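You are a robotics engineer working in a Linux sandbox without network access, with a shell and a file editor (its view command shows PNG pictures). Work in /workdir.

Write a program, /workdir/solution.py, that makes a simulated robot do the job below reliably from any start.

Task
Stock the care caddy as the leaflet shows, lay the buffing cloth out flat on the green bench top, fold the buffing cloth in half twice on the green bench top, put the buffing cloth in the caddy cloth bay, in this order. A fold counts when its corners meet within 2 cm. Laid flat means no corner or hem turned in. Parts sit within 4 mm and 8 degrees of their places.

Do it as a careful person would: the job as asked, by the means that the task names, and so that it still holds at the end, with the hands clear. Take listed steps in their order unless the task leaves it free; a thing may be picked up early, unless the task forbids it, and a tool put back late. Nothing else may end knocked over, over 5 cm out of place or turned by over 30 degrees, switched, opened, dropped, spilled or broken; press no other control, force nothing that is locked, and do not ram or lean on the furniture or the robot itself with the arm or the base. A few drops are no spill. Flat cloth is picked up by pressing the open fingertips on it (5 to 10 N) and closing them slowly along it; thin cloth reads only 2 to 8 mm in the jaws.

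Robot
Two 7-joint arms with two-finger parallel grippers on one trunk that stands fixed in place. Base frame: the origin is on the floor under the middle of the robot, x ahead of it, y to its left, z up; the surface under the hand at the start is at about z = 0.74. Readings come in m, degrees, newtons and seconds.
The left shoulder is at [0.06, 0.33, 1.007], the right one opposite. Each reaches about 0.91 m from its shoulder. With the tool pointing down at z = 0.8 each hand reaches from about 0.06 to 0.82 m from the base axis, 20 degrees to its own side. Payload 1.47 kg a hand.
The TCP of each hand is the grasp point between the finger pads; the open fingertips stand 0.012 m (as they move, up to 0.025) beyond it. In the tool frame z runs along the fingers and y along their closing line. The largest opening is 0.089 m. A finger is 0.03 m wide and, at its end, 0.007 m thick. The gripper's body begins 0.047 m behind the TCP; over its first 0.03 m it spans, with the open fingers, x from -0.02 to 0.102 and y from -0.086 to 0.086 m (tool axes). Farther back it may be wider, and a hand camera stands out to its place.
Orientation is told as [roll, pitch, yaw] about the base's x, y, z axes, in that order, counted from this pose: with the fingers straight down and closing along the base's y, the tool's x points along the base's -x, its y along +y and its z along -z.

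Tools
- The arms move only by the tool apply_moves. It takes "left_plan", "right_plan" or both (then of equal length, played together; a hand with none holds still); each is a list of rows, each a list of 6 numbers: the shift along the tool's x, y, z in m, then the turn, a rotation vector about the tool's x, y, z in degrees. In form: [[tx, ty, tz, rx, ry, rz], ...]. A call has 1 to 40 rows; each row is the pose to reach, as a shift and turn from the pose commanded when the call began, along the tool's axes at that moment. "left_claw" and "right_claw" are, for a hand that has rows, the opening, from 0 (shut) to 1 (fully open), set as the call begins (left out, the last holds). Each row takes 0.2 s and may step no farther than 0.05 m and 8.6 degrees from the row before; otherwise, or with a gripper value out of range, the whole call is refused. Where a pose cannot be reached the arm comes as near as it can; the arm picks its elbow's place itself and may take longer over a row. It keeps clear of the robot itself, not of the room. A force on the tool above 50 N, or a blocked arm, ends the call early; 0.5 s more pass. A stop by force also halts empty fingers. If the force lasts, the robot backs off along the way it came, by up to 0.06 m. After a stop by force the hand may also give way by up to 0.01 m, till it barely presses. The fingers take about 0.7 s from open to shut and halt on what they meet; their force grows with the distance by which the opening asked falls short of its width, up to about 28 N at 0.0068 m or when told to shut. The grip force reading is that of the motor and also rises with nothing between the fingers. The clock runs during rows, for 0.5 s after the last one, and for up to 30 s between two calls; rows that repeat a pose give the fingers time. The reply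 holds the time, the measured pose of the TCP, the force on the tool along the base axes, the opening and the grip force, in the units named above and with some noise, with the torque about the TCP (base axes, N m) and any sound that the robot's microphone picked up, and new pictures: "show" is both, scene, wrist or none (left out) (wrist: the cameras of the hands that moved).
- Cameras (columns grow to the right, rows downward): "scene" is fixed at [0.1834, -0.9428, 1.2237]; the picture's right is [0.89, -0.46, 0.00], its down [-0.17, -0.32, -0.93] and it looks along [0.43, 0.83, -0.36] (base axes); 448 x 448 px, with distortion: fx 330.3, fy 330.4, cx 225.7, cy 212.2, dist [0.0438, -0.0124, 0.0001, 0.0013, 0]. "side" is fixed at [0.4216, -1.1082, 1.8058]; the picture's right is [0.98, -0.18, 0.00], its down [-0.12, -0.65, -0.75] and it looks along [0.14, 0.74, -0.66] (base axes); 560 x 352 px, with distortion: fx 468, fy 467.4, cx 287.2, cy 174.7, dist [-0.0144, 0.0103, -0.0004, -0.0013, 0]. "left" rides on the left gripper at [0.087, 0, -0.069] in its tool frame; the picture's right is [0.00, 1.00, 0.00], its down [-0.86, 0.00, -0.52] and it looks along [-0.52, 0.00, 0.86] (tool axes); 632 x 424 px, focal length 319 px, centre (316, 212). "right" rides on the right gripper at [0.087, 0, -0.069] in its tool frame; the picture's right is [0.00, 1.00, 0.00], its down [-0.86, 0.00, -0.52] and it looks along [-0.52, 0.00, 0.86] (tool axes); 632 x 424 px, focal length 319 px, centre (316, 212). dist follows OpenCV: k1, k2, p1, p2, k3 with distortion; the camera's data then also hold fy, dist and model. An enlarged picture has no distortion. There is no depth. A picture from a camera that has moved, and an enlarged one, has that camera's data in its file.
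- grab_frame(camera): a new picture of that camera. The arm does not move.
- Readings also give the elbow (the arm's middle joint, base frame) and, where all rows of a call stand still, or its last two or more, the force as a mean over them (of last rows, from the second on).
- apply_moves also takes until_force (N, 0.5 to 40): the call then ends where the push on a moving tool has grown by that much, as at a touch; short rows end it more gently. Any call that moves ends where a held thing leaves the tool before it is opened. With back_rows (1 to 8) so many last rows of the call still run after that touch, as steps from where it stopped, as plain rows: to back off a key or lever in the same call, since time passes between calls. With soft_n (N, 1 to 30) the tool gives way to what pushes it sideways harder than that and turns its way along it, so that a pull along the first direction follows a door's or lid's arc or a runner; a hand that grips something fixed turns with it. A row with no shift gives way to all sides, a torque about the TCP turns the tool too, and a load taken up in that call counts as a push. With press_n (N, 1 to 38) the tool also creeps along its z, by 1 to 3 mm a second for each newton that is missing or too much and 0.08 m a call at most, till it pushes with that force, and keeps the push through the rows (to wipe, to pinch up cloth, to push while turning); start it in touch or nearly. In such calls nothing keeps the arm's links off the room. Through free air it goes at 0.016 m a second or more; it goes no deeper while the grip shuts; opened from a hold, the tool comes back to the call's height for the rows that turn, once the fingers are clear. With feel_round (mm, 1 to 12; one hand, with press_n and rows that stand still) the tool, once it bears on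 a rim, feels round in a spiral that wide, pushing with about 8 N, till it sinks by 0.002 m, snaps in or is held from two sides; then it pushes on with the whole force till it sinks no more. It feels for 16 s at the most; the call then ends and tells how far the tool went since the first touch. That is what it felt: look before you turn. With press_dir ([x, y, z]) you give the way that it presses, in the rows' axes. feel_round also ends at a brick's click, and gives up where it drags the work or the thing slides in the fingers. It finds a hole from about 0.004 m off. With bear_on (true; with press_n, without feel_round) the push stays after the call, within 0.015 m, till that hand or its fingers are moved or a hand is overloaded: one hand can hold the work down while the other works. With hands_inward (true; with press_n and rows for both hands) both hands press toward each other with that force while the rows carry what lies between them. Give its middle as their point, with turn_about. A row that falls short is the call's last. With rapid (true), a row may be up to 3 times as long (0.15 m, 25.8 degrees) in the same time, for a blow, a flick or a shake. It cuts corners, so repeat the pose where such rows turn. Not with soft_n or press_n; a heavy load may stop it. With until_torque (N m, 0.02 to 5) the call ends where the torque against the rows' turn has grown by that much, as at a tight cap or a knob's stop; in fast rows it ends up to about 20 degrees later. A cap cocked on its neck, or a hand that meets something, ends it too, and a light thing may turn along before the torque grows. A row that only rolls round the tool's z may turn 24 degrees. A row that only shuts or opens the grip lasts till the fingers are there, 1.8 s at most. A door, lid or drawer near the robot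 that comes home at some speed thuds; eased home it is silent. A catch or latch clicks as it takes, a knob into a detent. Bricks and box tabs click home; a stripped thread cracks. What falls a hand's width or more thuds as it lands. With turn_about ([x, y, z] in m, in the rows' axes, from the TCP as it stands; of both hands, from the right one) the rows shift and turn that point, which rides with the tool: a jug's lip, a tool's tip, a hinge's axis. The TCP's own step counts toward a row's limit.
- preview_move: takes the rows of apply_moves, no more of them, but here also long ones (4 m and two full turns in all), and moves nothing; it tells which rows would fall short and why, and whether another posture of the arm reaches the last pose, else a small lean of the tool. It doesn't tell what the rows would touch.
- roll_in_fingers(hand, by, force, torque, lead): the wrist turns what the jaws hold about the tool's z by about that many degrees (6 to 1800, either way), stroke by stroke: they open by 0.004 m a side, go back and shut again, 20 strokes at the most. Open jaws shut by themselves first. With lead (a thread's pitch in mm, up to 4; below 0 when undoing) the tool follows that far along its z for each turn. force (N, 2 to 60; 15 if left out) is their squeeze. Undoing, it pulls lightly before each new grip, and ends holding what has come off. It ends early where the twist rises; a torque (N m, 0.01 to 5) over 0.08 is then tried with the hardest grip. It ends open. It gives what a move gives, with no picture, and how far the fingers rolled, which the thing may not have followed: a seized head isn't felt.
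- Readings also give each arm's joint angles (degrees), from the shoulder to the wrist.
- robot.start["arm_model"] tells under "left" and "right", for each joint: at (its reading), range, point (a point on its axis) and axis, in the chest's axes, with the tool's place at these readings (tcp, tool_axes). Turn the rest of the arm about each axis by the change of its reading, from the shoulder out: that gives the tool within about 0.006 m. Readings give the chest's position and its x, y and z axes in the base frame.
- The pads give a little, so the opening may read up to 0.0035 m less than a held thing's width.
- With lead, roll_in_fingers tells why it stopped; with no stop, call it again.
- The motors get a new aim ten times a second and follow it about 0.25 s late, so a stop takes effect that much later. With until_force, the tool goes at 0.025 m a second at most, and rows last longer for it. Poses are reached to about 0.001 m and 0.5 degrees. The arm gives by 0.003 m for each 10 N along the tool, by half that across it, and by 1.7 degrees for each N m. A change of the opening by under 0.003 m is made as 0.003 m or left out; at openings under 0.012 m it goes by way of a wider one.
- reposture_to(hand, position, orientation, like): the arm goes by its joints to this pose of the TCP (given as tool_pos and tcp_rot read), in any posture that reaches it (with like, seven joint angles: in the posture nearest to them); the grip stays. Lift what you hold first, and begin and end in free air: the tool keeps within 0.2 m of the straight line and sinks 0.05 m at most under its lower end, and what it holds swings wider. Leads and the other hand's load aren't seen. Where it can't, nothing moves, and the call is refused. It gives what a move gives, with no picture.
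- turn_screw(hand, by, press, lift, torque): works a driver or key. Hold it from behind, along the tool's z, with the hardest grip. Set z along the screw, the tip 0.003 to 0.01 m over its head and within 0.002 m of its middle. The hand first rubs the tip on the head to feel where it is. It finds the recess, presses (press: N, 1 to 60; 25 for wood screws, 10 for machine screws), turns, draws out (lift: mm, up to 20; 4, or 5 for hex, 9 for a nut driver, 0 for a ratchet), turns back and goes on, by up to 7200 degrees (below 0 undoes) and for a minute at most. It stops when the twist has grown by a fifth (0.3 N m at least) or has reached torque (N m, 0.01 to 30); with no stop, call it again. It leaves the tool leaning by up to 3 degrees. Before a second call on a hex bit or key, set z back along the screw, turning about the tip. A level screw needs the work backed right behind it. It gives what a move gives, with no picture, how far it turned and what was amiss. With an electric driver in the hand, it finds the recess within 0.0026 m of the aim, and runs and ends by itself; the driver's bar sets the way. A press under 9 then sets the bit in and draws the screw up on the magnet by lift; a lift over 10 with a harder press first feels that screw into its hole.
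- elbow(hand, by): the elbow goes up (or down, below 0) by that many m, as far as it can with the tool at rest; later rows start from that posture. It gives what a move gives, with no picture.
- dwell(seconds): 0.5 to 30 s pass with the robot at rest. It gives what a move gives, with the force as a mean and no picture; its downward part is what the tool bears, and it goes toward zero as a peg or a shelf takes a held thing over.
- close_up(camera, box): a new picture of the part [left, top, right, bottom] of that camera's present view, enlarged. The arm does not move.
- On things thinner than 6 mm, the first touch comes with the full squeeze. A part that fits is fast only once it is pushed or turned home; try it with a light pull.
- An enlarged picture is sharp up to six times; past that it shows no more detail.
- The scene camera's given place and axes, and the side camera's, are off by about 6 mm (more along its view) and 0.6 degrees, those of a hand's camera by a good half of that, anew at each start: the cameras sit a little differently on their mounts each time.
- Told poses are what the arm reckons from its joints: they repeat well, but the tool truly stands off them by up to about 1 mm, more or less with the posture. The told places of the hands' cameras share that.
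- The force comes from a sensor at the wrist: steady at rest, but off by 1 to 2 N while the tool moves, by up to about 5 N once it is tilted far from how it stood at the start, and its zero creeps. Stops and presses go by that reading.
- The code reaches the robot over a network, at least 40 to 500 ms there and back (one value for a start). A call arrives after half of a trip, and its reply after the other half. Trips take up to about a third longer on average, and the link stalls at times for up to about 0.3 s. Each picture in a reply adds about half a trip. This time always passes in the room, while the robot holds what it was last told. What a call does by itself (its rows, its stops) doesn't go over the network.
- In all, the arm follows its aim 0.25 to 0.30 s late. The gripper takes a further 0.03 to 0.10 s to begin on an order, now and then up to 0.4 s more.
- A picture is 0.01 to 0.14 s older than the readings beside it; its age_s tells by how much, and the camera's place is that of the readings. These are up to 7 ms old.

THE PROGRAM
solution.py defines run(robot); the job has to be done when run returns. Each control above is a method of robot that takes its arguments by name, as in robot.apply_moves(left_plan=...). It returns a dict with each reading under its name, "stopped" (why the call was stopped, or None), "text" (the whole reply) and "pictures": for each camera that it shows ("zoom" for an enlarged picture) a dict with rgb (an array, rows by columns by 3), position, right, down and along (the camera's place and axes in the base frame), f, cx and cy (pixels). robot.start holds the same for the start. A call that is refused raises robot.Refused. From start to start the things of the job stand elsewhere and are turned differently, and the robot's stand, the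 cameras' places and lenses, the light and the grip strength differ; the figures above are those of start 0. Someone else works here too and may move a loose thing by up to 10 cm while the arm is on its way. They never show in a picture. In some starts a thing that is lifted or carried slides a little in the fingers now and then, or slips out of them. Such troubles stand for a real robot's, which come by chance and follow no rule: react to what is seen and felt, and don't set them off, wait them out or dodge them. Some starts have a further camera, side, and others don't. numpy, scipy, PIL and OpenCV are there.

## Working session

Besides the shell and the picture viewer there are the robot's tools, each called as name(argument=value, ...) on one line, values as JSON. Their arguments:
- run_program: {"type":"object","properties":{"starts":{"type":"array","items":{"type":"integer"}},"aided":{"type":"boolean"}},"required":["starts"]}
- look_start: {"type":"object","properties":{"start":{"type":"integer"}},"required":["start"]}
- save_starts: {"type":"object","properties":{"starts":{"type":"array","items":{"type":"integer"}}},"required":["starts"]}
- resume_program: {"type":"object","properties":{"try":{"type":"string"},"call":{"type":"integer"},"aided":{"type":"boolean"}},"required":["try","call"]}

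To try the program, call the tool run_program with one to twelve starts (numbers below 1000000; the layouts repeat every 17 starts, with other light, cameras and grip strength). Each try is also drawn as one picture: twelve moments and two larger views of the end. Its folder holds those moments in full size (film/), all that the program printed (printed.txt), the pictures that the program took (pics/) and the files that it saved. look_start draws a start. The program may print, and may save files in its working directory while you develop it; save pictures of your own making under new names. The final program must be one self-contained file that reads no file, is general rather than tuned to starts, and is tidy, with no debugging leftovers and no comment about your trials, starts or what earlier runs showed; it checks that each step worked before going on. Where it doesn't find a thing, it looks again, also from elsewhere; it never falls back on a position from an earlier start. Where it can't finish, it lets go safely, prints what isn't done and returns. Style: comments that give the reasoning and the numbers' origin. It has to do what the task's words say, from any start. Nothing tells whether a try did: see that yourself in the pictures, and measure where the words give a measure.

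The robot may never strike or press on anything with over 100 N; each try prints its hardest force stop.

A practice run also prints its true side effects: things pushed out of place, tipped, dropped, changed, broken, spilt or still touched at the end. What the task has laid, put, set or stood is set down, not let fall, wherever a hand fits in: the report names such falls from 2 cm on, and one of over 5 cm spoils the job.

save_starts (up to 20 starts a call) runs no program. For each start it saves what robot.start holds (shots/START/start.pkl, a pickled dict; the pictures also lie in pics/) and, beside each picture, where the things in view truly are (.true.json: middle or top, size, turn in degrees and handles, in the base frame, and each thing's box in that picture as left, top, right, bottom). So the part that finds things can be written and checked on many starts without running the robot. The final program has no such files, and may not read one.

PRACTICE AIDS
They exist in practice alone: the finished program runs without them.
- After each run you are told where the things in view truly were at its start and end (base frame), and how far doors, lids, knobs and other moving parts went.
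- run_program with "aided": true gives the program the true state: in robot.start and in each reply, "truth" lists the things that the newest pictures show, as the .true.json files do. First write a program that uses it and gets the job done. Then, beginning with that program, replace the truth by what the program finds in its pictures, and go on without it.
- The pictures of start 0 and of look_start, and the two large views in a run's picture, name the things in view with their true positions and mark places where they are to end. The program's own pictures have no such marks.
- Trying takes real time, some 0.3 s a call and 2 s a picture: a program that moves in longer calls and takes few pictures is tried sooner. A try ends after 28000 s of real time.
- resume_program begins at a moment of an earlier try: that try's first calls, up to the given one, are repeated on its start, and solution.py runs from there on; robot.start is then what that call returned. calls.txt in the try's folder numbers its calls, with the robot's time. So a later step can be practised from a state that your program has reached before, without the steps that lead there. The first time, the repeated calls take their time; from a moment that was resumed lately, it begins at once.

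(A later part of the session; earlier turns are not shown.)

```bash
cd /workdir; cat dev/f_cloth.py; cat dev/c1.py dev/r1.py dev/quiet.py dev/dbg.py dev/h_run.py
```

```text
# ---------------------------------------------------------------------------
# The cloth as seen from above
# ---------------------------------------------------------------------------
SIDE = 0.294        # the cloth is a square of this side (measured in pictures)


def cross2(a, b):
    return a[..., 0] * b[..., 1] - a[..., 1] * b[..., 0]


class Tip:
    """A point that sticks out of the outline. `inward` halves its angle, and
    `merit` is near 1 for one of the cloth's own corners that lies flat and alone."""

    def __init__(self, point, inward, angle, merit):
        self.point, self.inward, self.angle, self.merit = point, inward, angle, merit


class Outline:
    """The cloth's outline on the level z: `points` run round it 1 mm apart, counter-clockwise."""

    CELL = 0.001

    def __init__(self, view, pixels, mask, z):
        self.view, self.pixels, self.z = view, pixels, z
        self.sight = cv2.erode(mask, np.ones((5, 5)), borderValue=0)
        rim = max(cv2.findContours(pixels, cv2.RETR_EXTERNAL, cv2.CHAIN_APPROX_NONE)[0], key=len)[:, 0]
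        self.whole = view.sample(self.sight, rim).min() > 0.5
        points = ndimage.gaussian_filter1d(view.onto(rim, z)[:, :2], 1.0, axis=0, mode="wrap")
        self.area = cross2(points, np.roll(points, -1, 0)).sum() / 2
        points, self.area = points[::1 if self.area > 0 else -1], abs(self.area)
        closed = np.vstack([points, points[:1]])
        run = np.r_[0, np.cumsum(np.linalg.norm(np.diff(closed, axis=0), axis=1))]
        steps = np.arange(0, run[-1], self.CELL)
        self.points = np.stack([np.interp(steps, run, closed[:, i]) for i in (0, 1)], 1)
        self.middle = at((self.points.min(0) + self.points.max(0)) / 2, z)
        moments = cv2.moments(self.points.astype(np.float32) * 1000)
        self.centre = np.array([moments["m10"] / moments["m00"] / 1000, moments["m01"] / moments["m00"] / 1000, z])

    @staticmethod
    def paint(view, mask, wood):
        """The cloth's pixels, or None. Its rounded edges shine pale, so the orange is grown by a little
        into whatever is redder than green. The caddy's `wood` has the same hue, but not half the colour."""
        red, green, blue = cv2.split(view.smooth)
        orange = (view.hue > 14) & (view.hue < 40) & (view.saturation > 0.52) & (mask > 0.5)
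        pure = orange & (view.saturation > 0.8) & (red - blue > 0.9)
        if not pure.any():
            return None
        orange &= ~wood | ((view.saturation > 0.7) & (red - blue > 0.55 * np.median((red - blue)[pure])))
        orange = cv2.morphologyEx(orange.astype(np.uint8), cv2.MORPH_OPEN, np.ones((3, 3)))
        reach = 2 * int(view.f / 110) + 1
        pixels = orange | (cv2.dilate(orange, np.ones((reach, reach))) & (red > 1.1 * green) & (mask > 0.5) & ~wood)
        pixels = cv2.morphologyEx(pixels, cv2.MORPH_CLOSE, np.ones((reach, reach)))     # over the shade in a crease
        count, labels, stats, _ = cv2.connectedComponentsWithStats(pixels)
        if count < 2 or stats[1:, cv2.CC_STAT_AREA].max() < (view.f / 15) ** 2:
            return None
        return ndimage.binary_fill_holes(labels == 1 + np.argmax(stats[1:, cv2.CC_STAT_AREA])).astype(np.uint8)

    def covers(self, points):
        return self.view.sample(self.pixels.astype(np.float32), self.view.project(points))

    def bite(self, point, closing, opening):
        """The place nearest to the point where fingers that close along that heading
        stand wholly on the cloth (they are 7 mm thick and 30 mm wide); or None."""
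        along, across = (opening / 2 + 0.011) * heading(closing), heading(closing + 90)
        probes = np.array([a * along + b * across for a, b in
                           ((1, 0.005), (1, -0.005), (-1, 0.005), (-1, -0.005), (0, 0.015), (0, -0.015))])
        places = at(point, self.z) + level_grid((-0.07, -0.07), (0.07, 0.07), 0.0015, 0).reshape(-1, 3)
        places = places[self.covers(places[:, None] + probes).min(1) > 0.5]
        return places[np.argmin(np.linalg.norm(places - point, axis=1))] if len(places) else None

    def creased(self, point, radius=0.018):
        """The share of the cloth round this point that is a hem or crease lying over other cloth. There
        the brightness changes by over 3 % in a millimetre; on smooth cloth by half that at most."""
        patch = self.view.project(point + level_grid((-radius,) * 2, (radius,) * 2, 0.0005, 0))
        bright = cv2.GaussianBlur(self.view.sample(self.view.log, patch)[..., :2].mean(2), (0, 0), 1.4)
        inner = cv2.erode(self.view.sample(self.pixels, patch), cv2.getStructuringElement(cv2.MORPH_ELLIPSE, (13, 13)))
        return ((np.hypot(*np.gradient(bright)) > 0.015) * inner).sum() / max(inner.sum(), 400)

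    def seams(self):
        """The points (0.7 mm apart) where a hem or a ridge shows within the outline. A hem is a line of 1 to 2 mm
        that is a few per cent darker or paler; summed over 20 mm, it stands well out of the grain."""
        cell = 0.0007
        grid = level_grid(self.points.min(0), self.points.max(0), cell, self.z)
        pixels = self.view.project(grid)
        inside = self.view.sample(self.pixels * self.sight, pixels) > 0.99
        depth = cv2.distanceTransform(np.pad(inside, 1).astype(np.uint8), cv2.DIST_L2, 3)[1:-1, 1:-1] * cell
        bright = self.view.sample(self.view.log, pixels)[..., :2].mean(2)
        inner = (depth > 0.003).astype(np.float32)
        fine, coarse = (cv2.GaussianBlur(bright * inner, (0, 0), s) / (cv2.GaussianBlur(inner, (0, 0), s) + 1e-6) for s in (1, 3))
        normals = np.array([heading(angle) for angle in range(0, 180, 12)])
        offsets, lines = np.indices((31, 31)).transpose(1, 2, 0) - 15, []
        for normal in normals[:, :2]:
            kernel = np.exp(-(offsets @ normal) ** 2 / 1.2 - cross2(offsets, normal) ** 2 / 128)
            lines.append(np.abs(cv2.filter2D((fine - coarse) * inner, -1, kernel / kernel.sum())))
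        strength = np.max(lines, 0) * (depth > 0.006)
        grain = np.median(strength[depth > 0.006])
        labels, count = ndimage.label(strength > 2.1 * grain, np.ones((3, 3)))
        found = np.r_[False, ndimage.maximum(strength, labels, np.arange(1, count + 1)) > 3.2 * grain][labels]
        return grid[found]

    def flaps(self):
        """Where a hem may lie turned in, the likeliest first: near each corner and the middle of each side, a point
        0.018 m within the seams there (room for two fingertips), and the heading outward across them."""
        seams, flaps = self.seams(), []
        corners = np.c_[cv2.boxPoints(cv2.minAreaRect(self.points.astype(np.float32))), np.full(4, self.z)]
        for site, radius in [(c, 0.1) for c in corners] + [(m, 0.075) for m in (corners + np.roll(corners, 1, 0)) / 2]:
            near = seams[np.linalg.norm(seams - site, axis=1) < radius]
            if len(near) > 200:
                middle = near.mean(0)
                along, way = np.linalg.svd(near - middle, full_matrices=False)[2][:2]
                way *= np.sign(way @ (middle - self.centre))
                lane = near[np.abs((near - middle) @ along) < 0.018] - middle
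                if len(lane):
                    flaps.append((len(near) * radius ** 3, middle + (np.percentile(lane @ way, 3) - 0.018) * way, bearing(way)))
        return [flap for _, *flap in sorted(flaps, key=lambda f: -f[0])]

    def tips(self):
        """Every bulge of the outline. An own corner has straight hems that meet sharply at a
        right angle, and no crease close by; where a fold ends, the outline is rounded."""
        points, count = self.points, len(self.points)
        back, ahead = np.roll(points, 9, 0) - points, np.roll(points, -9, 0) - points
        angles = np.degrees(np.arctan2(cross2(ahead, back), (ahead * back).sum(1))) % 360
        sharpest = (angles == ndimage.minimum_filter1d(angles, 17, mode="wrap")) & (angles < 152)
        tips = []
        clear = self.view.sample(self.sight, self.view.project(np.c_[points, np.full(count, self.z)])) > 0.99
        for i in np.flatnonzero(sharpest & ndimage.minimum_filter1d(clear, 21, mode="wrap")):
            ways, feet, bends = [], [], []
            for sense in (1, -1):
                hem = points[(i + sense * np.arange(3, 20)) % count]
                _, spread, axes = np.linalg.svd(hem - hem.mean(0))
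                ways.append(axes[0] * np.sign(axes[0] @ (hem[-1] - hem[0])))
                feet.append(hem.mean(0))
                bends.append(spread[1] / np.sqrt(len(hem)))
            angle = np.degrees(np.arctan2(cross2(*ways), ways[0] @ ways[1])) % 360
            inward = at(turn(UP, np.radians(angle / 2))[:2, :2] @ ways[0], 0)
            meet = feet[0] + ways[0] * cross2(feet[1] - feet[0], ways[1]) / max(cross2(*ways), 0.2)
            blunt = np.linalg.norm(points - meet, axis=1).min()
            creased = self.creased(at(points[i], self.z) + 0.018 * inward)
            merit = np.exp(-((angle - 90) / 25) ** 2 - (max(blunt - 0.0012, 0) / 0.0015) ** 2
                           - (max(bends) / 0.0008) ** 2 - (creased / 0.15) ** 2)
            tip = Tip(at(meet if blunt < 0.003 else points[i], self.z), inward, angle, merit)
            tip.info = blunt, max(bends), creased
            tips.append(tip)
        return tips

    def middles(self):
        """The middles of the quadrangle's sides; each lies before the corner of the same number."""
        corners = self.quadrangle()[0]
        return (corners + np.roll(corners, 1, 0)) / 2

    def quadrangle(self):
        """The four corners of the quadrangle that follows the outline best, in its
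        order, and how far from it the outline strays at most."""
        hull = cv2.convexHull(self.points.astype(np.float32))
        corners = cv2.boxPoints(cv2.minAreaRect(hull)).astype(float)
        corners = corners[::1 if cross2(corners[1] - corners[0], corners[2] - corners[1]) > 0 else -1]
        for _ in range(3):
            ways = np.array([unit(b - a) for a, b in zip(corners, np.roll(corners, -1, 0))])
            nearest = np.argmin(np.abs(cross2(ways, self.points[:, None] - corners)), 1)
            if np.bincount(nearest, minlength=4).min() < 20:
                return np.c_[corners, np.full(4, self.z)], 1.0
            lines = [cv2.fitLine(self.points[nearest == k].astype(np.float32) * 1000, cv2.DIST_HUBER, 0, 0.01, 0.01)[:, 0]
                     for k in range(4)]
            corners = np.array([a[2:] + a[:2] * cross2(b[2:] - a[2:], b[:2]) / cross2(a[:2], b[:2])
                                for a, b in zip(np.roll(lines, 1, 0), lines)], float) / 1000
        ways = np.array([unit(b - a) for a, b in zip(corners, np.roll(corners, -1, 0))])
        stray = np.abs(cross2(ways, self.points[:, None] - corners)).min(1).max()
        missing = np.linalg.norm(self.points[:, None] - corners, axis=2).min(0).max()
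        return np.c_[corners, np.full(4, self.z)], max(stray, missing)
VAR={}
def _snap(s,tag):
    g=s.rig; cam='side' if 'side' in g.robot.start['pictures'] or getattr(g,'hasside',False) else 'scene'
    if not hasattr(g,'sv'): g.sv=View(g.robot.start['pictures'].get(cam) or g.call('grab_frame',camera=cam)['pictures'][cam])
    hs=list(s.holding) or None
    c=np.mean([s.fingertip(h) for h in hs],0) if hs else s.spot.copy(); c=(c+at(s.middle,(c[2]+BENCH)/2))/2
    u=g.sv.project(c); r=g.sv.f*0.22/np.linalg.norm(c-g.sv.pos); H,W=g.sv.rgb.shape[:2]
    u=np.clip(u,[1.5*r,r],[W-1.5*r,H-r])
    p=g.call('close_up',camera=cam,box=[int(u[0]-1.5*r),int(u[1]-r),int(u[0]+1.5*r),int(u[1]+r)])['pictures']['zoom']
    pickle.dump(dict(pic=p,truth=dict(g.truth)),open(f'x{g.n:03d}_{tag}.pkl','wb'))
class TimeUp(Exception): pass
def _cd(s,tag,hands,*a):
    r=s.rig.now; f=lambda v:np.round(np.array(v)*1e3).astype(int).tolist()
    if tag=='sides':
        o=a[0]; q,stray=o.quadrangle(); t=s.rig.truth.get('buffing cloth')
        print(f"#{s.rig.n} t={r['clock']:.0f} LOOK folds={s.folds} open={o.area/SIDE**2:.2f} whole={o.whole} bay={int(s.in_bay(o))} neat={int(_neat(s,o,s.folds or 0))} sides",f(np.linalg.norm(q-np.roll(q,1,0),axis=1)),'stray',f(stray),'mid',f(o.centre[:2]),*(['truth',f(t['own_corners']),t['lies_open'],t['top_z'],'apart',_apart(t['own_corners'],s.folds)] if t else []))
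        if time.time()-s.rig.t0>VAR.get('real',1e9): raise TimeUp()
        return
    if tag not in ('carried','open','op','up'): print(f"#{s.rig.n} t={r['clock']:.0f} {tag}",*[f"{h[0]}{f(s.fingertip(h))} yaw{bearing(-s.rig.pose(h)[1][:,0])%360:.0f} ln{np.degrees(np.arccos(-s.rig.pose(h)[1][2,2])):.0f} sw{np.degrees(Chain.swivel(s.rig.chain[h].forward(s.rig.joints()[h])[2])):.0f} F{r[h+'_wrist_force']} w{r[h+'_gripper_width']*1e3:.1f}" for h in hands],*[f(x) for x in a])
    if tag in SNAP and s.folds: _snap(s,tag)
    if tag in WRIST and s.folds:
        for h in hands:
            p=s.rig.call('close_up',camera=h,box=[106,100,526,380])['pictures']['zoom']; pickle.dump(dict(pic=p),open(f'w{s.rig.n:03d}_{tag}_{h[0]}.pkl','wb'))
SNAP=(); WRIST=('scoop',)
Fingers.debug=_cd; Fingers.variant=lambda s,k,d:VAR.get(k,d)
_neat=Cloth.neat
def _tneat(s,o,folds):
    t=s.rig.truth.get('buffing cloth')
    if not folds or not t or not VAR.get('truth'): return _neat(s,o,folds)
    return _apart(t['own_corners'],folds)<=VAR['truth'] and abs(o.area/SIDE**2*2**folds-1)<0.2
Cloth.neat=_tneat
def run(robot):
    b=Bench(robot); g=b.rig
    try:
        b.look_round(); print('cad',b.caddy.pose*[1e3,1e3,57.3],round(b.caddy.misfit,2),[p.key for p in b.parts if p.pose is None],b.front,g.wall_y)
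        Stocker(b).stock()
    except Exception: print(traceback.format_exc()[-900:])
    try:
        print('CLOTH',g.n); c=Cloth(b)
        while True:
            c.stow(); print('DONE')
            if not VAR.get('loop'): break
            c.folds=None
    except TimeUp: c.set_down()
    except Exception: print(traceback.format_exc()[-900:])
    for h in HANDS: b.park(h)
    print('rt',round(time.time()-g.t0),g.now['clock'],[p.key for p in b.parts if not p.seated])

def _apart(C,folds):
    C=np.array(C); D=cdist(C,C)*1e3
    return round(D.max()) if folds==2 else round(min(max(D[0,1],D[2,3]),max(D[0,3],D[1,2]))) if folds==1 else ''
def _tr(s,g):
    t=s.rig.truth.get(g.part.name)
    if not t: return ''
    f,a=g.part_at(*s.rig.pose('right')); return (np.array(t['centre'])-f-a[:,2]*g.part.shape.height/2)@s.rig.pose('right')[1]*1e3,t['tilt']
def _d0(s,L):
    g=L['grasp']; print(f"#{s.rig.n} {g.part.key} up={g.part.upright()} yaw{g.yaw} p{g.pitch} sure={g.part.sure:.2f} low",(L['pose'][0]-g.part.pose[0])@L['rot']*1e3,round(L['agreed'],2),L['stopped'] or '')
def _d(s,L):
    g=L['grasp']; print(f"     held w={s.rig.opening('right')} dy={s.dy*1e3:.1f}",L['values']*[1e3,57.3],'match %.2f still %.2f'%(L['match'],L['still']),'true',*_tr(s,g))
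def _d2(s,L):
    g=L['grasp']; f=g.part_at(*s.rig.pose('right'))[0]; print('     in:',L['miss'][:2]*1e3,(f-L['seat'])*1e3,'misfit',round(s.bench.misfit,2),'t',s.rig.now['clock'])
Stocker.debug=_d; Stocker.debug2=_d2; Stocker.debug0=_d0
def run(robot):
    b=Bench(robot)
    try:
        b.look_round(); print('cad',b.caddy.pose*[1e3,1e3,57.3],round(b.caddy.misfit,2),[p.key for p in b.parts if p.pose is None])
        Stocker(b).stock()
    except Exception: print(traceback.format_exc()[-600:])
    print('rt',round(time.time()-b.rig.t0),b.rig.now['clock'],[p.key for p in b.parts if not p.seated])
# all prints go to a file, not to the reply
import builtins
_lf=open('log.txt','w')
def print(*a,**k): k.pop('flush',0); builtins.print(*a,file=_lf,flush=True,**k)


# ======================= DEBUG =======================
import time,pickle,traceback
np.set_printoptions(precision=1,suppress=True,linewidth=170)
_Rig=Rig
class Rig(_Rig):
    def __init__(s,robot):
        super().__init__(robot); s.truth={}; s.t0=time.time(); s.n=0; s.note(robot.start); s.tag=''; s.log=[]
    def note(s,r):
        for t in r.get('truth') or []: s.truth[t['name']]=t
    def call(s,name,**a):
        if name=='reposture_to' and np.abs(np.radians(a['like'])-s.joints()[a['hand']]).max()>1: print('   WIDE',s.n+1,a['hand'],np.degrees(s.joints()[a['hand']]).round(),np.round(a['like']),a['position'])
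        try: r=super().call(name,**a)
        except s.robot.Refused as e: print('   REFUSED',name,e,a.get('hand'),a.get('like'),np.degrees(s.joints()[a.get('hand','left')])); raise
        s.note(r); s.n+=1
        if 'other arm' in r['text']: print('   ARMS',round(s.room(s.joints(),[]),3),[np.degrees(q).round().tolist() for q in s.joints().values()])
        for l in r['text'].split('\n'):
            if not l.startswith(('left_','right_','clock','chest','stops so far','taken','left joints allow','right joints allow')) and 'times; it has' not in l and 'as much as was asked' not in l and l.strip(): s.log.append(f'{s.n} {l}'); QUIET and any(q in l for q in QUIET) or print('   !',s.n,l[:160])
        return r
    def say(s,tag,h):
        r=s.now
        print(f"#{s.n} {tag} t={r['clock']} rt={time.time()-s.t0:.0f} {h[0]} p={r[h+'_tool_pos']} F={r[h+'_wrist_force']} w={r[h+'_gripper_width']} g={r[h+'_finger_force']} sw={np.degrees(Chain.swivel(s.chain[h].forward(s.joints()[h])[2])):.0f}",flush=True)
    def cloth(s):
        t=s.truth['buffing cloth']; print('  cloth',t['own_corners'],t['lies_open'],t['top_z']); return np.array(t['own_corners'])
    def play(s,paths,**k):
        try: return super().play(paths,**k)
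        except Failed:
            J=s.joints(); rows=s.rows({h:s.pose(h) for h in paths},paths,0.04,10.)
            for ps in zip(*rows.values()):
                J2=dict(J,**{h:s.chain[h].solve(J[h],*p) for h,p in zip(rows,ps)}); bad=any(q is None for q in J2.values())
                if bad or s.slack(J2,rows)<0 or s.room(J2,rows)<0.008:
                    print('   WHY',list(rows),[(p[0]*1000).round() for p in ps],[np.degrees(q).round() for q in J.values()],None if bad else (round(s.slack(J2,rows),2),round(s.room(J2,rows),3))); break
                J=J2
            raise
QUIET=['head pan','hardest press']
_hand_view=hand_view
def hand_view(rig,hand,reply=None):
    reply=reply or rig.call('grab_frame',camera=hand)
    v=_hand_view(rig,hand,reply); v.n=rig.n
    import sys
    pickle.dump(dict(pic=reply['pictures'].get('zoom') or reply['pictures'][hand],hand=hand,mount=rig.mount[hand],light=v.light,read={k:x for k,x in rig.now.items() if k not in('pictures','text')},truth=dict(rig.truth),who=sys._getframe(1).f_code.co_name),open(f'p{rig.n:03d}{hand[0]}.pkl','wb'))
    return v


# ---------------------------------------------------------------------------
# The job
# ---------------------------------------------------------------------------
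def run(robot):
    bench = Bench(robot)
    try:
        bench.look_round()
        Stocker(bench).stock()
        Cloth(bench).stow()
    except (Failed, robot.Refused) as trouble:
        print(f"Not done: {trouble}.")
    for hand in HANDS:
        bench.park(hand)
```

```bash
cd /workdir; cat dev/a_motion.py
```

```text
import itertools

import cv2
import numpy as np
from scipy import ndimage, optimize
from scipy.spatial.distance import cdist
from scipy.spatial.transform import Rotation

HANDS = ("left", "right")
OTHER = {"left": "right", "right": "left"}
UP = np.array([0.0, 0.0, 1.0])
BENCH = 0.74                                # height of the bench top, as given

# ---------------------------------------------------------------------------
# The hand, from the robot's description
# ---------------------------------------------------------------------------
FINGERS_DOWN = np.diag([-1.0, 1.0, -1.0])   # tool axes at roll = pitch = yaw = 0
FULL_OPENING = 0.089
CAMERA_AT = np.array([0.087, 0.0, -0.069])  # in the tool's frame


class Failed(Exception):
    """A step could not be done; the text says which."""


def tip_length(opening):
    """How far the fingertips stand beyond the TCP. They swing on links, from
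    0.012 m when open to 0.025 m (the values between: touched on the bench)."""
    return float(np.interp(opening, [0.0, 0.022, 0.044, 0.067, 0.089],
                           [0.0242, 0.025, 0.0237, 0.0195, 0.012]))


def hand_boxes(opening):
    """The hand as boxes (two corners each, tool frame), measured in pictures
    of one hand taken by the other. The first ten are the fingers and their links."""
    tip, pad = tip_length(opening), opening / 2
    finger = [(0.0, 0.008, 0.008), (0.008, 0.040, 0.014), (0.040, 0.052, 0.024),
              (0.052, 0.064, 0.033), (0.064, 0.095, 0.044)]     # from and to (behind the tip), thickness
    boxes = [[(-0.016, side * pad, tip - end), (0.016, side * (pad + thick), tip - start)]
             for side in (1, -1) for start, end, thick in finger]
    boxes += [[(-0.024, -0.053, -0.100), (0.030, 0.053, -0.047)],     # body
              [(-0.038, -0.053, -0.190), (0.038, 0.053, -0.100)],
              [(-0.058, -0.016, -0.122), (-0.030, 0.016, -0.080)],    # box on its back
              [(0.030, -0.006, -0.130), (0.075, 0.006, -0.090)],      # the camera and its stalk
              [(0.073, -0.016, -0.100), (0.112, 0.016, -0.063)]]
    return np.array(boxes)


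def box_points(box, spacing):
    """Points on a box's faces, corners included, at most `spacing` apart."""
    counts = np.ceil(np.abs(box[1] - box[0]) / spacing).astype(int) + 1
    index = np.indices(counts).reshape(3, -1).T
    index = index[((index == 0) | (index == counts - 1)).any(1)]
    return box[0] + index / (counts - 1) * (box[1] - box[0])


def hand_points(opening, spacing=0.011):
    return np.vstack([box_points(box, spacing) for box in hand_boxes(opening)])


class Block:
    """An obstacle: a box whose upright edges are rounded by `radius`, so also a cylinder."""

    def __init__(self, centre, axes, half, radius=0.0):
        self.centre, self.axes, self.half, self.radius = centre, axes, np.array(half), radius

    def points(self):
        return self.centre + box_points(np.array([-self.half, self.half]), 0.05) @ self.axes.T

    def distance(self, points):
        beyond = np.maximum(np.abs((points - self.centre) @ self.axes) - self.half, 0)
        sideways = np.maximum(np.hypot(beyond[..., 0], beyond[..., 1]) - self.radius, 0)
        return np.hypot(sideways, beyond[..., 2])


def turn(axis, angle):
    """Rotation matrix about a unit axis, angle in radians (Rodrigues)."""
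    x, y, z = axis
    cross = np.array([[0, -z, y], [z, 0, -x], [-y, x, 0]])
    return np.eye(3) + np.sin(angle) * cross + (1 - np.cos(angle)) * cross @ cross


def rotvec(matrix):
    return Rotation.from_matrix(matrix).as_rotvec()


def heading(degrees):
    """Level unit vector at that angle from the base's x."""
    return np.array([np.cos(np.radians(degrees)), np.sin(np.radians(degrees)), 0.0])


def bearing(vector):
    return float(np.degrees(np.arctan2(vector[1], vector[0])))


def wrap(degrees, period=360.0):
    return (degrees + period / 2) % period - period / 2


def unit(vector):
    return np.asarray(vector, float) / max(np.linalg.norm(vector), 1e-9)


def at(xy, z):
    return np.array([xy[0], xy[1], z], float)


def attitude(yaw, lean=0.0, toward=0.0):
    """Tool axes: fingers down, turned by yaw, then leant so that the tips
    swing by `lean` degrees toward the heading `toward`."""
    return (turn(np.cross(heading(toward), UP), np.radians(lean))
            @ turn(UP, np.radians(yaw)) @ FINGERS_DOWN)


# ---------------------------------------------------------------------------
# Kinematics. The robot does not keep its arms off the room, so every path is
# first played through on this model.
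# ---------------------------------------------------------------------------
class Chain:
    """One arm, built from robot.start["arm_model"]."""

    HAND = hand_points(0.06, spacing=0.035)

    def __init__(self, model, chest):
        self.zero = np.radians(model["at"])
        self.limits = np.radians(model["range"])
        self.points = np.array(model["point"]) + chest
        self.axes = np.array([unit(a) for a in model["axis"]])
        self.tcp = np.array(model["tcp"]) + chest
        self.tool = np.array(model["tool_axes"]).T
        self.shoulder = self.points[0]

    def forward(self, q):
        """TCP, tool axes, and each joint's point and axis at the angles q."""
        rot, shift = np.eye(3), np.zeros(3)
        points, axes = np.empty((7, 3)), np.empty((7, 3))
        for i in range(7):
            points[i] = rot @ self.points[i] + shift
            axes[i] = rot @ self.axes[i]
            rot = rot @ turn(self.axes[i], q[i] - self.zero[i])
            shift = points[i] - rot @ self.points[i]
        return rot @ self.tcp + shift, rot @ self.tool, points, axes

    @staticmethod
    def swivel(points):
        """Angle of the elbow about the line shoulder-wrist; 0 is on top, and
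        it grows toward the robot's left."""
        line = unit(points[4] - points[0])
        left = unit(np.cross(UP, line))
        elbow = points[3] - points[0]
        return np.arctan2(elbow @ left, elbow @ np.cross(line, left))

    def solve(self, q, pos, rot, swivel=None, rounds=8):
        """Joint angles for a pose by least-norm steps from q, which is how
        the robot itself picks its elbow. None if the pose is not reached."""
        q = np.array(q, float)
        for _ in range(rounds):
            p, r, points, axes = self.forward(q)
            error = np.r_[pos - p, rotvec(rot @ r.T)]
            jac = np.vstack([np.cross(axes, p - points).T, axes.T])
            if swivel is not None:
                now = self.swivel(points)
                slope = [(self.swivel(self.forward(q + 1e-4 * e)[2]) - now) / 1e-4
                         for e in np.eye(7)]
                jac = np.vstack([jac, 0.2 * np.array(slope)])
                error = np.r_[error, 0.2 * (swivel - now)]
            if np.abs(error).max() < 3e-4:
                return q
            step = jac.T @ np.linalg.solve(jac @ jac.T + 1e-5 * np.eye(len(error)), error)
            q += step * min(1.0, 0.4 / np.abs(step).max())
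        return None

    def posture(self, pos, rot, swivel, like=None):
        """Joint angles with the elbow above, swung by `swivel` (radians). The shoulder's three
        joints can put it there in two ways; the one is taken that is nearer to the angles `like`."""
        azimuth = np.radians(bearing(pos - self.shoulder))
        sense = self.axes[0][2]        # the left arm counts its odd joints the other way
        side = np.sign(swivel)
        seed = np.array([sense * (azimuth + 1.3 * side), 0.5 * abs(side),
                         -sense * 1.3 * side, 1.9, 0.0, 1.2, 0.0])
        r = self.forward(seed)[1]
        seed[6] = sense * np.arctan2(rot[:, 0] @ r[:, 1], rot[:, 0] @ r[:, 0])
        q = self.solve(seed, pos, rot, swivel, rounds=40)
        if q is None:
            return None
        twins = np.array([q, np.r_[q[0] + np.pi, -q[1], q[2] + np.pi, q[3:]]])
        twins[:, 0::2] = wrap(twins[:, 0::2], 2 * np.pi)
        if like is None or np.argmin(np.abs(twins - like)[:, :3].sum(1)) == 0:
            return twins[0]
        return self.solve(twins[1], pos, rot, swivel)

    def spheres(self, q):
        """Centres and radii of spheres round the links and on the hand. The
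        housings at the elbow stand 0.115 m out to one side, those at the wrist 0.08 m."""
        p, r, points, axes = self.forward(q)
        elbow, wrist = points[3], points[4]
        housing = elbow + 0.07 * axes[3]
        arm = [elbow, housing, points[2], 0.6 * housing + 0.4 * wrist, 0.3 * elbow + 0.7 * wrist,
               wrist + 0.035 * axes[5], wrist - 0.035 * axes[5], points[6]]
        return (np.vstack([arm, p - 0.21 * r[:, 2], p + self.HAND @ r.T]),
                np.r_[np.full(9, 0.048), np.zeros(len(self.HAND))])


def between(start, goal, share, spin):
    """The pose part of the way from start to goal. `spin` adds whole turns
    about the fingers' axis, to go round the way that joint 7 has room for."""
    (p0, r0), (p1, r1) = start, goal
    axis = np.cross(r0[:, 2], r1[:, 2])
    swing = np.arctan2(np.linalg.norm(axis), r0[:, 2] @ r1[:, 2])
    axis = unit(axis)
    rest = (turn(axis, swing) @ r0).T @ r1
    twist = np.arctan2(rest[1, 0], rest[0, 0]) + 2 * np.pi * spin
    return (p0 + share * (p1 - p0), turn(axis, share * swing) @ r0 @ turn(UP, share * twist),
            np.degrees(np.hypot(swing, twist)))


class Rig:
    """The robot, moved by poses in the base frame."""

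    # Swivels of the elbows to choose from, the usual one first. The left elbow leans inward, away
    # from the wall, and so far that the upper arm does not pass the upright, where it could flip.
    SWIVELS = {"left": np.radians([-30, -45, -60, -15, -75, 20, 40]), "right": np.radians([0, -25, -50, 20])}
    # Room kept to the joints' ends (degrees): near them the robot swings its elbow.
    MARGIN = np.radians([[12, 12, 12, 22, 12, 12, 35], [12, 12, 12, 10, 12, 12, 35]])

    def __init__(self, robot):
        self.robot = robot
        self.now = robot.start
        chest = np.array(robot.start["chest position"])
        self.chain = {h: Chain(robot.start["arm_model"][h], chest) for h in HANDS}
        self.mount = {h: np.zeros(6) for h in HANDS}   # the cameras' errors, once measured
        self.light = {}                                # the green top's colour in each
        self.wall_y = None
        self.obstacles = []      # Blocks that the whole arm keeps off

    def call(self, name, **args):
        reply = getattr(self.robot, name)(**args)
        if "left_tool_pos" in reply:
            self.now = reply
        return reply

    def pose(self, hand):
        rot = Rotation.from_euler("xyz", self.now[hand + "_tcp_rot"], degrees=True)
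        return np.array(self.now[hand + "_tool_pos"]), rot.as_matrix() @ FINGERS_DOWN

    def joints(self):
        return {h: np.radians(self.now[h + "_joint angles"]) for h in HANDS}

    def opening(self, hand):
        return self.now[hand + "_gripper_width"]

    # -- planning -------------------------------------------------------------
    def off_the_room(self, centres, radii):
        """The least distance of these spheres from the wall and the obstacles."""
        wall = np.inf if self.wall_y is None else (self.wall_y - centres[:, 1] - radii).min()
        return min([wall] + [(block.distance(centres) - radii).min() for block in self.obstacles])

    def room(self, joints, hands):
        """The least distance of these arms from the wall, the obstacles and the other arm. The
        robot itself halts where a link comes within 0.03 m of the other arm, so that much is taken off."""
        spheres = {h: self.chain[h].spheres(joints[h]) for h in HANDS}
        (left, left_radii), (right, right_radii) = spheres.values()
        link = (left_radii[:, None] + right_radii) > 0
        least = (cdist(left, right) - left_radii[:, None] - right_radii - np.where(link, 0.035, 0.012)).min()
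        return min([least] + [self.off_the_room(*spheres[h]) for h in hands])

    def slack(self, joints, hands):
        """The least room that any joint has beyond its margin (radians). An upper arm that
        comes upright with the elbow bent sideways can flip over, so that counts as an end too."""
        least = np.inf
        for q, limits in ((joints[h], self.chain[h].limits) for h in hands):
            upright = max(abs(q[1]) - np.radians(15), 0.6 - abs(np.sin(q[2])))
            least = min(least, upright, (np.array([q - limits[:, 0], limits[:, 1] - q]) - self.MARGIN).min())
        return least

    def follow(self, joints, rows, lenient=False):
        """Joint angles after the hands' rows, or None if an arm falls short or comes
        too near a joint's end or an obstacle (unless it is leaving). What was planned
        is done leniently, as an elbow is never quite where the plan had it."""
        slack = min(self.slack(joints, rows) - 0.03, 0) - 0.12 * lenient
        room = min(self.room(joints, rows) - 0.004, 0.008) - 0.004 * lenient
        joints = dict(joints)
        for poses in zip(*rows.values()):
            for hand, pose in zip(rows, poses):
                joints[hand] = self.chain[hand].solve(joints[hand], *pose)
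                if joints[hand] is None:
                    return None
            if self.slack(joints, rows) < slack or self.room(joints, rows) < room:
                return None
        return joints

    def way(self, paths, joints=None, lenient=False):
        """The whole turns about the fingers (see `between`) with which the hands get along
        their paths, and the joint angles then; None for both if they can't."""
        joints = joints or self.joints()
        starts = {h: self.chain[h].forward(joints[h])[:2] for h in paths}
        for turns in itertools.product((0, 1, -1), repeat=len(paths)):
            spins = dict(zip(paths, turns))
            end = self.follow(joints, self.rows(starts, paths, 0.05, 12.0, spins), lenient)
            if end is not None:
                return spins, end
        return None, None

    def harmless(self, paths):
        """Whether the arms touch nothing on these paths, though they may fall short or swing their elbows."""
        for hand, poses in self.rows({h: self.pose(h) for h in paths}, paths, 0.01, 4.0).items():
            chain, q = self.chain[hand], self.joints()[hand]
            least = min(self.off_the_room(*chain.spheres(q)) - 0.002, 0.02)
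            for pose in poses:
                nearer = chain.solve(q, *pose)
                q = q if nearer is None else nearer
                if self.off_the_room(*chain.spheres(q)) < least:
                    return False
        return True

    def postures(self, poses, choices=None, room=0.012):
        """One after another, the joint angles that put these hands at their poses with that much room."""
        found = {h: {} for h in poses}
        orders = itertools.product(*(range(len(self.SWIVELS[h][:choices])) for h in poses))
        for order in sorted(orders, key=sum):
            joints = self.joints()
            for hand, i in zip(poses, order):
                if i not in found[hand]:
                    usual = found[hand].get(0)
                    q = self.chain[hand].posture(*poses[hand], self.SWIVELS[hand][i], usual)
                    # The elbow has to get there from its usual place without the upper arm passing the upright.
                    found[hand][i] = None if i and q is not None and q[1] * usual[1] < 0 and abs(usual[1]) > 0.26 else q
                joints[hand] = found[hand][i]
                if found[hand].get(0) is None:      # out of reach, whatever the elbow does
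                    return
            if all(q is not None for q in joints.values()):
                if self.slack(joints, poses) >= 0 and self.room(joints, poses) >= room:
                    yield joints

    def rehearsals(self, paths, choices=None, room=0.012):
        """One after another, the joint angles at the paths' first poses from which the hands get through the rest."""
        starts = {h: path[0] for h, path in paths.items()}
        rows = self.rows(starts, {h: path[1:] for h, path in paths.items()}, 0.06, 15.0)
        return (joints for joints in self.postures(starts, choices, room) if self.follow(joints, rows) is not None)

    def rehearse(self, paths, choices=None):
        return next(self.rehearsals(paths, choices), None)

    def fits(self, hand, poses):
        """Whether the hand, in its usual posture, can go through these poses."""
        return self.rehearse({hand: poses}, choices=1) is not None

    @staticmethod
    def rows(starts, paths, step, degrees, spins=None):
        """The hands' paths, cut alike into rows of at most step and degrees."""
        here = dict(starts)
        rows = {h: [] for h in paths}
        for i in range(len(next(iter(paths.values())))):
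            spin = {h: spins[h] if spins and i == 0 else 0 for h in paths}
            count = max(max(np.linalg.norm(paths[h][i][0] - here[h][0]) / step,
                            between(here[h], paths[h][i], 0, spin[h])[2] / degrees) for h in paths)
            count = max(1, int(np.ceil(count)))
            for h in paths:
                rows[h] += [between(here[h], paths[h][i], k / count, spin[h])[:2]
                            for k in range(1, count + 1)]
                here[h] = paths[h][i]
        return rows

    # -- moving ---------------------------------------------------------------
    def play(self, paths, step=0.04, degrees=8.0, hold=0, grip=None, anyway=False, **options):
        """Move the hands together through their lists of (position, axes).
        `anyway` is for short moves, such as letting go, that need not go well as long as they are harmless."""
        spins = self.way(paths)[0] or self.way(paths, lenient=True)[0]
        if spins is None and not (anyway and self.harmless(paths)):
            raise Failed(f"there is no clear way for the {' and '.join(paths)} arm")
        starts = {h: self.pose(h) for h in paths}
        rows = {h: r + r[-1:] * hold for h, r in self.rows(starts, paths, step, degrees, spins).items()}
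        for first in range(0, len(next(iter(rows.values()))), 40):
            for h in paths:
                pos, rot = starts[h]
                part = rows[h][first:first + 40]
                options[h + "_plan"] = [np.r_[(p - pos) @ rot, np.degrees(rotvec(rot.T @ r))].tolist()
                                        for p, r in part]
                if grip is not None:
                    options[h + "_claw"] = float(np.clip(grip / FULL_OPENING, 0, 1))
                starts[h] = part[-1]
            reply = self.call("apply_moves", **options)
            if reply["stopped"]:
                break
        return reply

    def go(self, hand, pos, rot=None, **options):
        rot = self.pose(hand)[1] if rot is None else rot
        return self.play({hand: [(np.asarray(pos, float), rot)]}, **options)

    def grip(self, hands, opening, rows=1, **options):
        """Set the opening (m) with the arms at rest."""
        for h in [hands] if isinstance(hands, str) else hands:
            options[h + "_plan"] = [[0.0] * 6] * rows
            options[h + "_claw"] = float(np.clip(opening / FULL_OPENING, 0, 1))
        return self.call("apply_moves", **options)

    def swing_elbow(self, hand, goal=None, tolerance=8.0):
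        """Bring the elbow to where it is at the joint angles `goal`, or to its usual place. The robot goes there
        by its joints; the tool then dips by 15 mm in a step of 25 degrees, or by 2.5 mm in one of 10. From a posture of
        another kind it swings wide, which is only done high above the things: False if it is not done for that reason."""
        chain, (pos, rot), joints = self.chain[hand], self.pose(hand), self.joints()
        now = chain.swivel(chain.forward(joints[hand])[2])
        swivel = self.SWIVELS[hand][0] if goal is None else chain.swivel(chain.forward(goal)[2])
        last = chain.posture(pos, rot, swivel, goal)
        if last is None or np.abs(last - joints[hand]).max() < np.radians(tolerance):
            return True
        if self.slack({**joints, hand: last}, [hand]) < -0.2 or self.room({**joints, hand: last}, [hand]) < 0:
            return True
        steps, step = [joints[hand]], np.radians(10 if pos[2] < BENCH + 0.07 else 25)
        for value in np.linspace(now, swivel, int(np.ceil(abs(swivel - now) / step)) + 1)[1:-1]:
            q = chain.solve(steps[-1], pos, rot, value, rounds=30)
            if q is not None and self.slack({hand: q}, [hand]) > -0.15:
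                steps.append(q)
        steps.append(last)
        for passed in (np.linspace(a, b, 9) for a, b in zip(steps, steps[1:])):
            swept = np.array([chain.spheres(q)[0][-len(chain.HAND):] for q in passed])
            room = min(self.room({**joints, hand: q}, [hand]) for q in passed)
            if np.abs(swept - swept[0]).max() > 0.03 and (swept[..., 2].min() < BENCH + 0.14 or room < -0.03):
                return False
        try:
            for q in steps[1:]:
                self.call("reposture_to", hand=hand, position=pos.tolist(),
                          orientation=list(self.now[hand + "_tcp_rot"]), like=np.degrees(q).tolist())
        except self.robot.Refused:
            pass        # nothing has moved then, and the next move is checked from where the elbow is
        return True

    def prepare(self, paths):
        """Swing the elbows, if need be, so that the hands get along these paths. False if they can't."""
        if self.way(paths)[0] is not None:
            return True
        room = min(self.room(self.joints(), paths) - 0.004, 0.012)
        for joints in itertools.islice(self.rehearsals({h: [self.pose(h)] + p for h, p in paths.items()}, room=room), 3):
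            for hand in paths:
                self.swing_elbow(hand, joints[hand], 2.0)
            if self.way(paths)[0] is not None:
                return True
        return self.way(paths, lenient=True)[0] is not None

    def insist(self, *choices, **options):
        """A short move that has to be made: the first of these paths that is clear, or else is harmless."""
        tests = (lambda paths: self.way(paths, lenient=True)[0], self.prepare, self.harmless)
        return self.play(next((paths for test in tests for paths in choices if test(paths)), choices[0]), anyway=True, **options)
```

```bash
cd /workdir; cat dev/d_bench.py
```

```text
# ---------------------------------------------------------------------------
# What is known of the room, and getting about in it
# ---------------------------------------------------------------------------
HOVER = 0.90        # TCP height at which the fingertips clear the tallest bottle by 0.02 m


class Bench:
    """Looks round, keeps track of the things, and takes the hands from place to place."""

    def __init__(self, robot):
        self.rig = Rig(robot)
        self.steps = leaflet_steps()
        self.parts = sum(self.steps, [])
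        self.caddy = self.leaflet = self.front = self.heap = None
        self.views = [hand_view(self.rig, hand, robot.start) for hand in HANDS]
        self.map_room()

    # -- the room ---------------------------------------------------------------
    def map_room(self):
        """The bench's edges, the leaflet and the caddy, from the pictures so far."""
        front, left = green_edges(self.views)
        self.front = self.front if front is None else front
        if left is not None:
            self.rig.wall_y = left - 0.012      # the edge is good to that much
        self.leaflet = Leaflet.find(self.views)
        self.rig.obstacles = [] if self.leaflet is None else Leaflet.blocks(self.leaflet)
        self.caddy = self.caddy or Caddy.find(self.views)

    def get_ready(self):
        """The hands start with joint 7 near its end, where the elbows would swing out. The left elbow has
        to pass the upright to get to its place; with the hand high and well out, that swings it least."""
        rig = self.rig
        rig.play({"left": [(at((0.48, rig.pose("left")[0][1]), 1.07), attitude(150))],
                  "right": [(rig.pose("right")[0], attitude(-120))]})
        for hand in HANDS:
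            rig.swing_elbow(hand)

    def look_round(self):
        """Get the arms ready, find the caddy and measure the cameras' mounts on it."""
        rig = self.rig
        self.get_ready()
        if rig.wall_y is None:
            self.views.append(self.look_from("left", [(rig.pose("left")[0], attitude(90))]))
            self.map_room()
        self.park("left")
        for spot in ((0.55, -0.15), (0.55, 0.1), (0.5, -0.4)):
            if self.caddy is None:
                self.views.append(self.overview("right", spot, 0.42))
                self.map_room()
        if self.caddy is None:
            raise Failed("the caddy is not to be seen")
        self.calibrate()
        self.views.append(self.overview("right", self.caddy.point((-0.10, 0.06), BENCH), 0.42))
        self.map_room()
        for part in self.parts:
            best = 0.0
            for view in self.views[::-1]:
                pose, value = part.find(view, self.mask(view, part), self.floor()) if best < 0.6 else (None, 0)
                if pose is not None and value > best:
                    part.pose, best = pose, value

    def calibrate(self):
        """Pockets leave 1 mm of play and the camera's place is told to 3.5 mm only.
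        Seen from three sides, the caddy's edges give both its pose and that error."""
        centre = self.caddy.point((0, -0.08), HOVER + 0.01)
        azimuth = bearing(centre - self.rig.chain["right"].shoulder)
        views = [self.look_from("right", [self.leant("right", centre - back * heading(yaw), attitude(yaw))
                                          for back in (0.0, 0.03, -0.03, 0.06)])
                 for yaw in azimuth + np.array([290, 180, 70])]
        self.caddy = Caddy.find(views, self.caddy.pose[:2])
        if self.caddy is None:
            raise Failed("the caddy is not to be seen")
        self.caddy.fit(views)
        self.rig.mount["right"] = self.caddy.fit(views, mount=np.zeros(6))
        self.views[HANDS.index("right")].seat(self.rig.mount["right"])
        self.views += views

    # -- getting about ----------------------------------------------------------
    def leant(self, hand, pos, rot):
        """The pose, with the fingers leant outward (or, close by, inward) as
        far as the arm's reach needs; or None."""
        outward = at(pos - self.rig.chain[hand].shoulder, 0)
        for lean in np.radians([0, 10, 20, 30]) * np.sign(np.linalg.norm(outward) - 0.45):
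            pose = pos, turn(np.cross(unit(outward), UP), lean) @ rot
            if self.rig.fits(hand, [pose]):
                return pose
        return None

    def travel(self, hand, pose, **options):
        """Go to a pose above the things on the bench; if the straight way is barred,
        by way of a point where the arm and the wrist are in the middle of their ranges."""
        rig, shoulder = self.rig, self.rig.chain[hand].shoulder
        pos, rot = rig.pose(hand)
        # Toward the middle of its reach an arm always has more room.
        ease = unit(at(pos - shoulder, 0)) * np.sign(0.5 - np.linalg.norm((pos - shoulder)[:2]))
        if pos[2] < HOVER - 0.05:
            rig.insist({hand: [self.leant(hand, at(pos, HOVER), rot) or (at(pos, HOVER), rot)]},
                       {hand: [(at(pos + 0.08 * ease, HOVER), rot)]})

        def via(end, height):
            azimuth = bearing(end[0] - shoulder)
            point = at(shoulder + 0.42 * heading(azimuth), max(end[0][2], height))
            point[1] = min(point[1], (rig.wall_y or 1) - 0.2)
            return point, attitude(azimuth + 180)

        for _ in range(3):
            usual = rig.swing_elbow(hand, tolerance=25 if hand == "right" else 60)
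            start = rig.pose(hand)
            paths = [[pose]] + [[via(end, height) for end in ends] + [pose]
                                for height in (0.98, 1.12) for ends in ([pose], [start], [start, pose])]
            path = next((path for path in paths if usual and rig.prepare({hand: path})), None)
            if path is not None or not rig.fits(hand, [pose]):
                break
            # It is boxed in at the edge of its range.
            print("   BOXED", hand)
            middle = via(start, 1.1)[0], attitude(bearing(-start[1][:, 0]))
            rig.insist({hand: [between(start, middle, 0.5, 0)[:2]]}, {hand: [(start[0] + 0.08 * ease, start[1])]},
                       step=0.015, degrees=4)
        reply = rig.play({hand: path or [pose]}, **options)
        if reply["stopped"] or np.linalg.norm(rig.pose(hand)[0] - pose[0]) > 0.01:
            raise Failed(f"the {hand} hand did not get to {np.round(pose[0], 3)}")

    def park(self, hand):
        """Out of the other hand's way and sight."""
        y = min(0.48, (self.rig.wall_y or 0.45) - 0.11) if hand == "left" else -0.3
        pos = np.array([0.38, y, 1.0])
        if np.linalg.norm(self.rig.pose(hand)[0] - pos) > 0.02:
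            self.travel(hand, (pos, attitude(180)), grip=0.03)

    def look_from(self, hand, poses):
        """A picture from the first of these poses that the arm can take."""
        for pose in poses:
            if pose is not None and self.rig.fits(hand, [pose]):
                self.travel(hand, pose, hold=1)
                return hand_view(self.rig, hand)
        raise Failed(f"the {hand} hand cannot get its camera there")

    def overview(self, hand, spot, height, yaws=(180, 150, 210, 120, 240), lean=18):
        """A picture from `height` above the bench, nearly straight down on the spot."""
        poses = []
        for back in (0.0, 0.05, 0.1, 0.15):
            for yaw in yaws:
                rot = attitude(yaw, lean, yaw + 180)
                eye = at(spot, BENCH + height) - (back, 0, 0)
                poses.append((eye - rot @ CAMERA_AT, rot))
        return self.look_from(hand, poses)

    # -- the things -------------------------------------------------------------
    def floor(self, near=None, radius=0.0):
        """Points 4 mm apart where a loose part can be: on the bench, on the caddy or in its bay."""
        points = level_grid(*REACHED, 0.004, BENCH).reshape(-1, 3)
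        if near is not None:
            points = points[np.linalg.norm(points[:, :2] - near[:2], axis=1) < radius]
        # The bench goes on 0.02 m in front of its green top.
        keep = ((points[:, 0] > (self.front or 0) - 0.015) & (points[:, 1] < (self.rig.wall_y or 1))
                & (np.abs(points[:, 1] - self.caddy.pose[1] - 0.1) < 0.5))
        for block in self.rig.obstacles:
            keep &= block.distance(points) > 0.006
        points[:, 2] = self.caddy.height(points)
        return points[keep]

    def mask(self, view, but=None):
        """The picture without the leaflet, and without the parts that stand in front of `but`."""
        def away(part):
            return np.inf if part is None or part.pose is None else np.linalg.norm((part.pose[0] - view.pos)[:2])

        bodies = [block.points() for block in self.rig.obstacles]
        if but is not None and but.shape.main == "grey" and self.front is not None:
            # The room's floor, seen past the bench's front, is grey too.
            bodies.append(level_grid((self.front - 0.62, -1), (self.front, 1), 0.04, BENCH).reshape(-1, 3))
        for part in self.parts:
            if away(part) < away(but):
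                bodies += part.shape.bodies(*part.pose)
        return view.without(bodies, margin=2)

    def note_parts(self, view, parts, fallen=False):
        """Update these parts' poses from a picture; gives those that it shows."""
        shown = []
        for part in parts:
            mask, found = self.mask(view, part), (None, 0)
            if part.pose is not None:
                middle = part.block().centre
                found = part.find(view, mask, self.floor(middle, 0.012), not part.upright())
            if found[0] is None:
                found = max((part.find(view, mask, self.floor(), f) for f in {False, fallen}), key=lambda r: r[1])
            if found[0] is not None:
                part.pose, part.sure = found
                shown.append(part)
        return shown

    def hunt(self, part, last=None):
        """Look for a part, standing or fallen, from one place after another."""
        last = last if part.pose is None else part.pose[0]
        part.pose = None
        spots = [self.caddy.point(xy, BENCH) for xy in ((-0.15, -0.08), (-0.1, 0.25), (0.05, -0.15))]
        for yaws in ((180, 150, 210), (100, 120, 80), (270, 250, 290)):
            for spot in ([] if last is None else [last + 0.09 * heading(yaws[0] + 180)]) + spots:
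                try:
                    view = self.overview("right", spot, 0.34, yaws, lean=8)
                except Failed:
                    continue
                self.note_parts(view, [p for p in self.parts if p is not part and not p.seated])
                if self.note_parts(view, [part], fallen=True):
                    return
        raise Failed(f"the {part.name} is not to be seen")

    def clearance(self, points, poses, but=None):
        """The least distance of these points, taken to each of the poses, from the
        other things. The caddy and the bench count 0.01 m more: nothing there tips over."""
        points = np.vstack([pos + points @ rot.T for pos, rot in poses])
        blocks = self.rig.obstacles + [p.block() for p in self.parts if p is not but and p.pose is not None]
        firm = min(self.caddy.distance(points).min(), points[:, 2].min() - BENCH)
        return min([block.distance(points).min() for block in blocks] + [firm + 0.01 * (firm > 0.001)])

    def free_spots(self, part):
        """A few places on the green top, near the part, that are well clear of everything else."""
        points = level_grid((self.front + 0.05, self.caddy.pose[1] - 0.2),
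                            (self.caddy.pose[0] + 0.05, self.caddy.pose[1] + 0.35), 0.02, BENCH).reshape(-1, 3)
        blocks = self.rig.obstacles + [p.block() for p in self.parts if p is not part and p.pose is not None]
        room = np.min([block.distance(points) for block in blocks + [self.caddy]], 0)
        merit = np.minimum(room, 0.07) - 0.1 * np.linalg.norm(points - part.pose[0], axis=1)
        spots = []
        for point in points[np.argsort(-merit)]:
            if len(spots) < 4 and all(np.linalg.norm(point - spot) > 0.05 for spot in spots):
                spots.append(point)
        return spots

    def recheck_caddy(self, view):
        """Fit the caddy's pose afresh to a close picture. False, with the caddy
        found anew, if it is not where it was."""
        filled, mask = [p.key for p in self.parts if p.seated], self.mask(view)
        fresh = Caddy(self.caddy.pose)
        fresh.fit([view], [mask], filled)
        if fresh.misfit > 0.6:
            fresh = Caddy.find([view], self.caddy.pose[:2]) or fresh
            fresh.fit([view], [mask], filled)
        moved = np.linalg.norm((fresh.pose - self.caddy.pose) * (1, 1, 0.1))
        self.misfit = fresh.misfit
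        if fresh.misfit < 0.6:
            self.caddy = fresh
            for part in self.parts:
                part.pose = part.seat(fresh) if part.seated else part.pose
        return moved < 0.004 or fresh.misfit > 0.6

    def check_caddy(self):
        """Look whether someone has moved the caddy; if so, look again where it is now."""
        self.park("left")
        for _ in range(3):
            if self.recheck_caddy(self.overview("right", self.caddy.point((0, 0), BENCH), 0.38)):
                return

    def shows_seated(self, view, part):
        """Whether the part's edges above the rim are where they are when it stands in its pocket."""
        seat, mask = part.seat(self.caddy), self.mask(view, part)
        pose, agreed = part.refine(view, mask, seat, 0.004, part.depth + 0.001)
        likeness = part.shape.likeness(view, pose[0][None], pose[1], mask, part.depth + 0.001)[0]
        print('     seat',part.key,(pose[0]-seat[0])*1e3,round(agreed,2),round(likeness,2))
        return agreed > 0.4 and likeness > 0.2 and np.linalg.norm(pose[0] - seat[0]) < 0.0025
```

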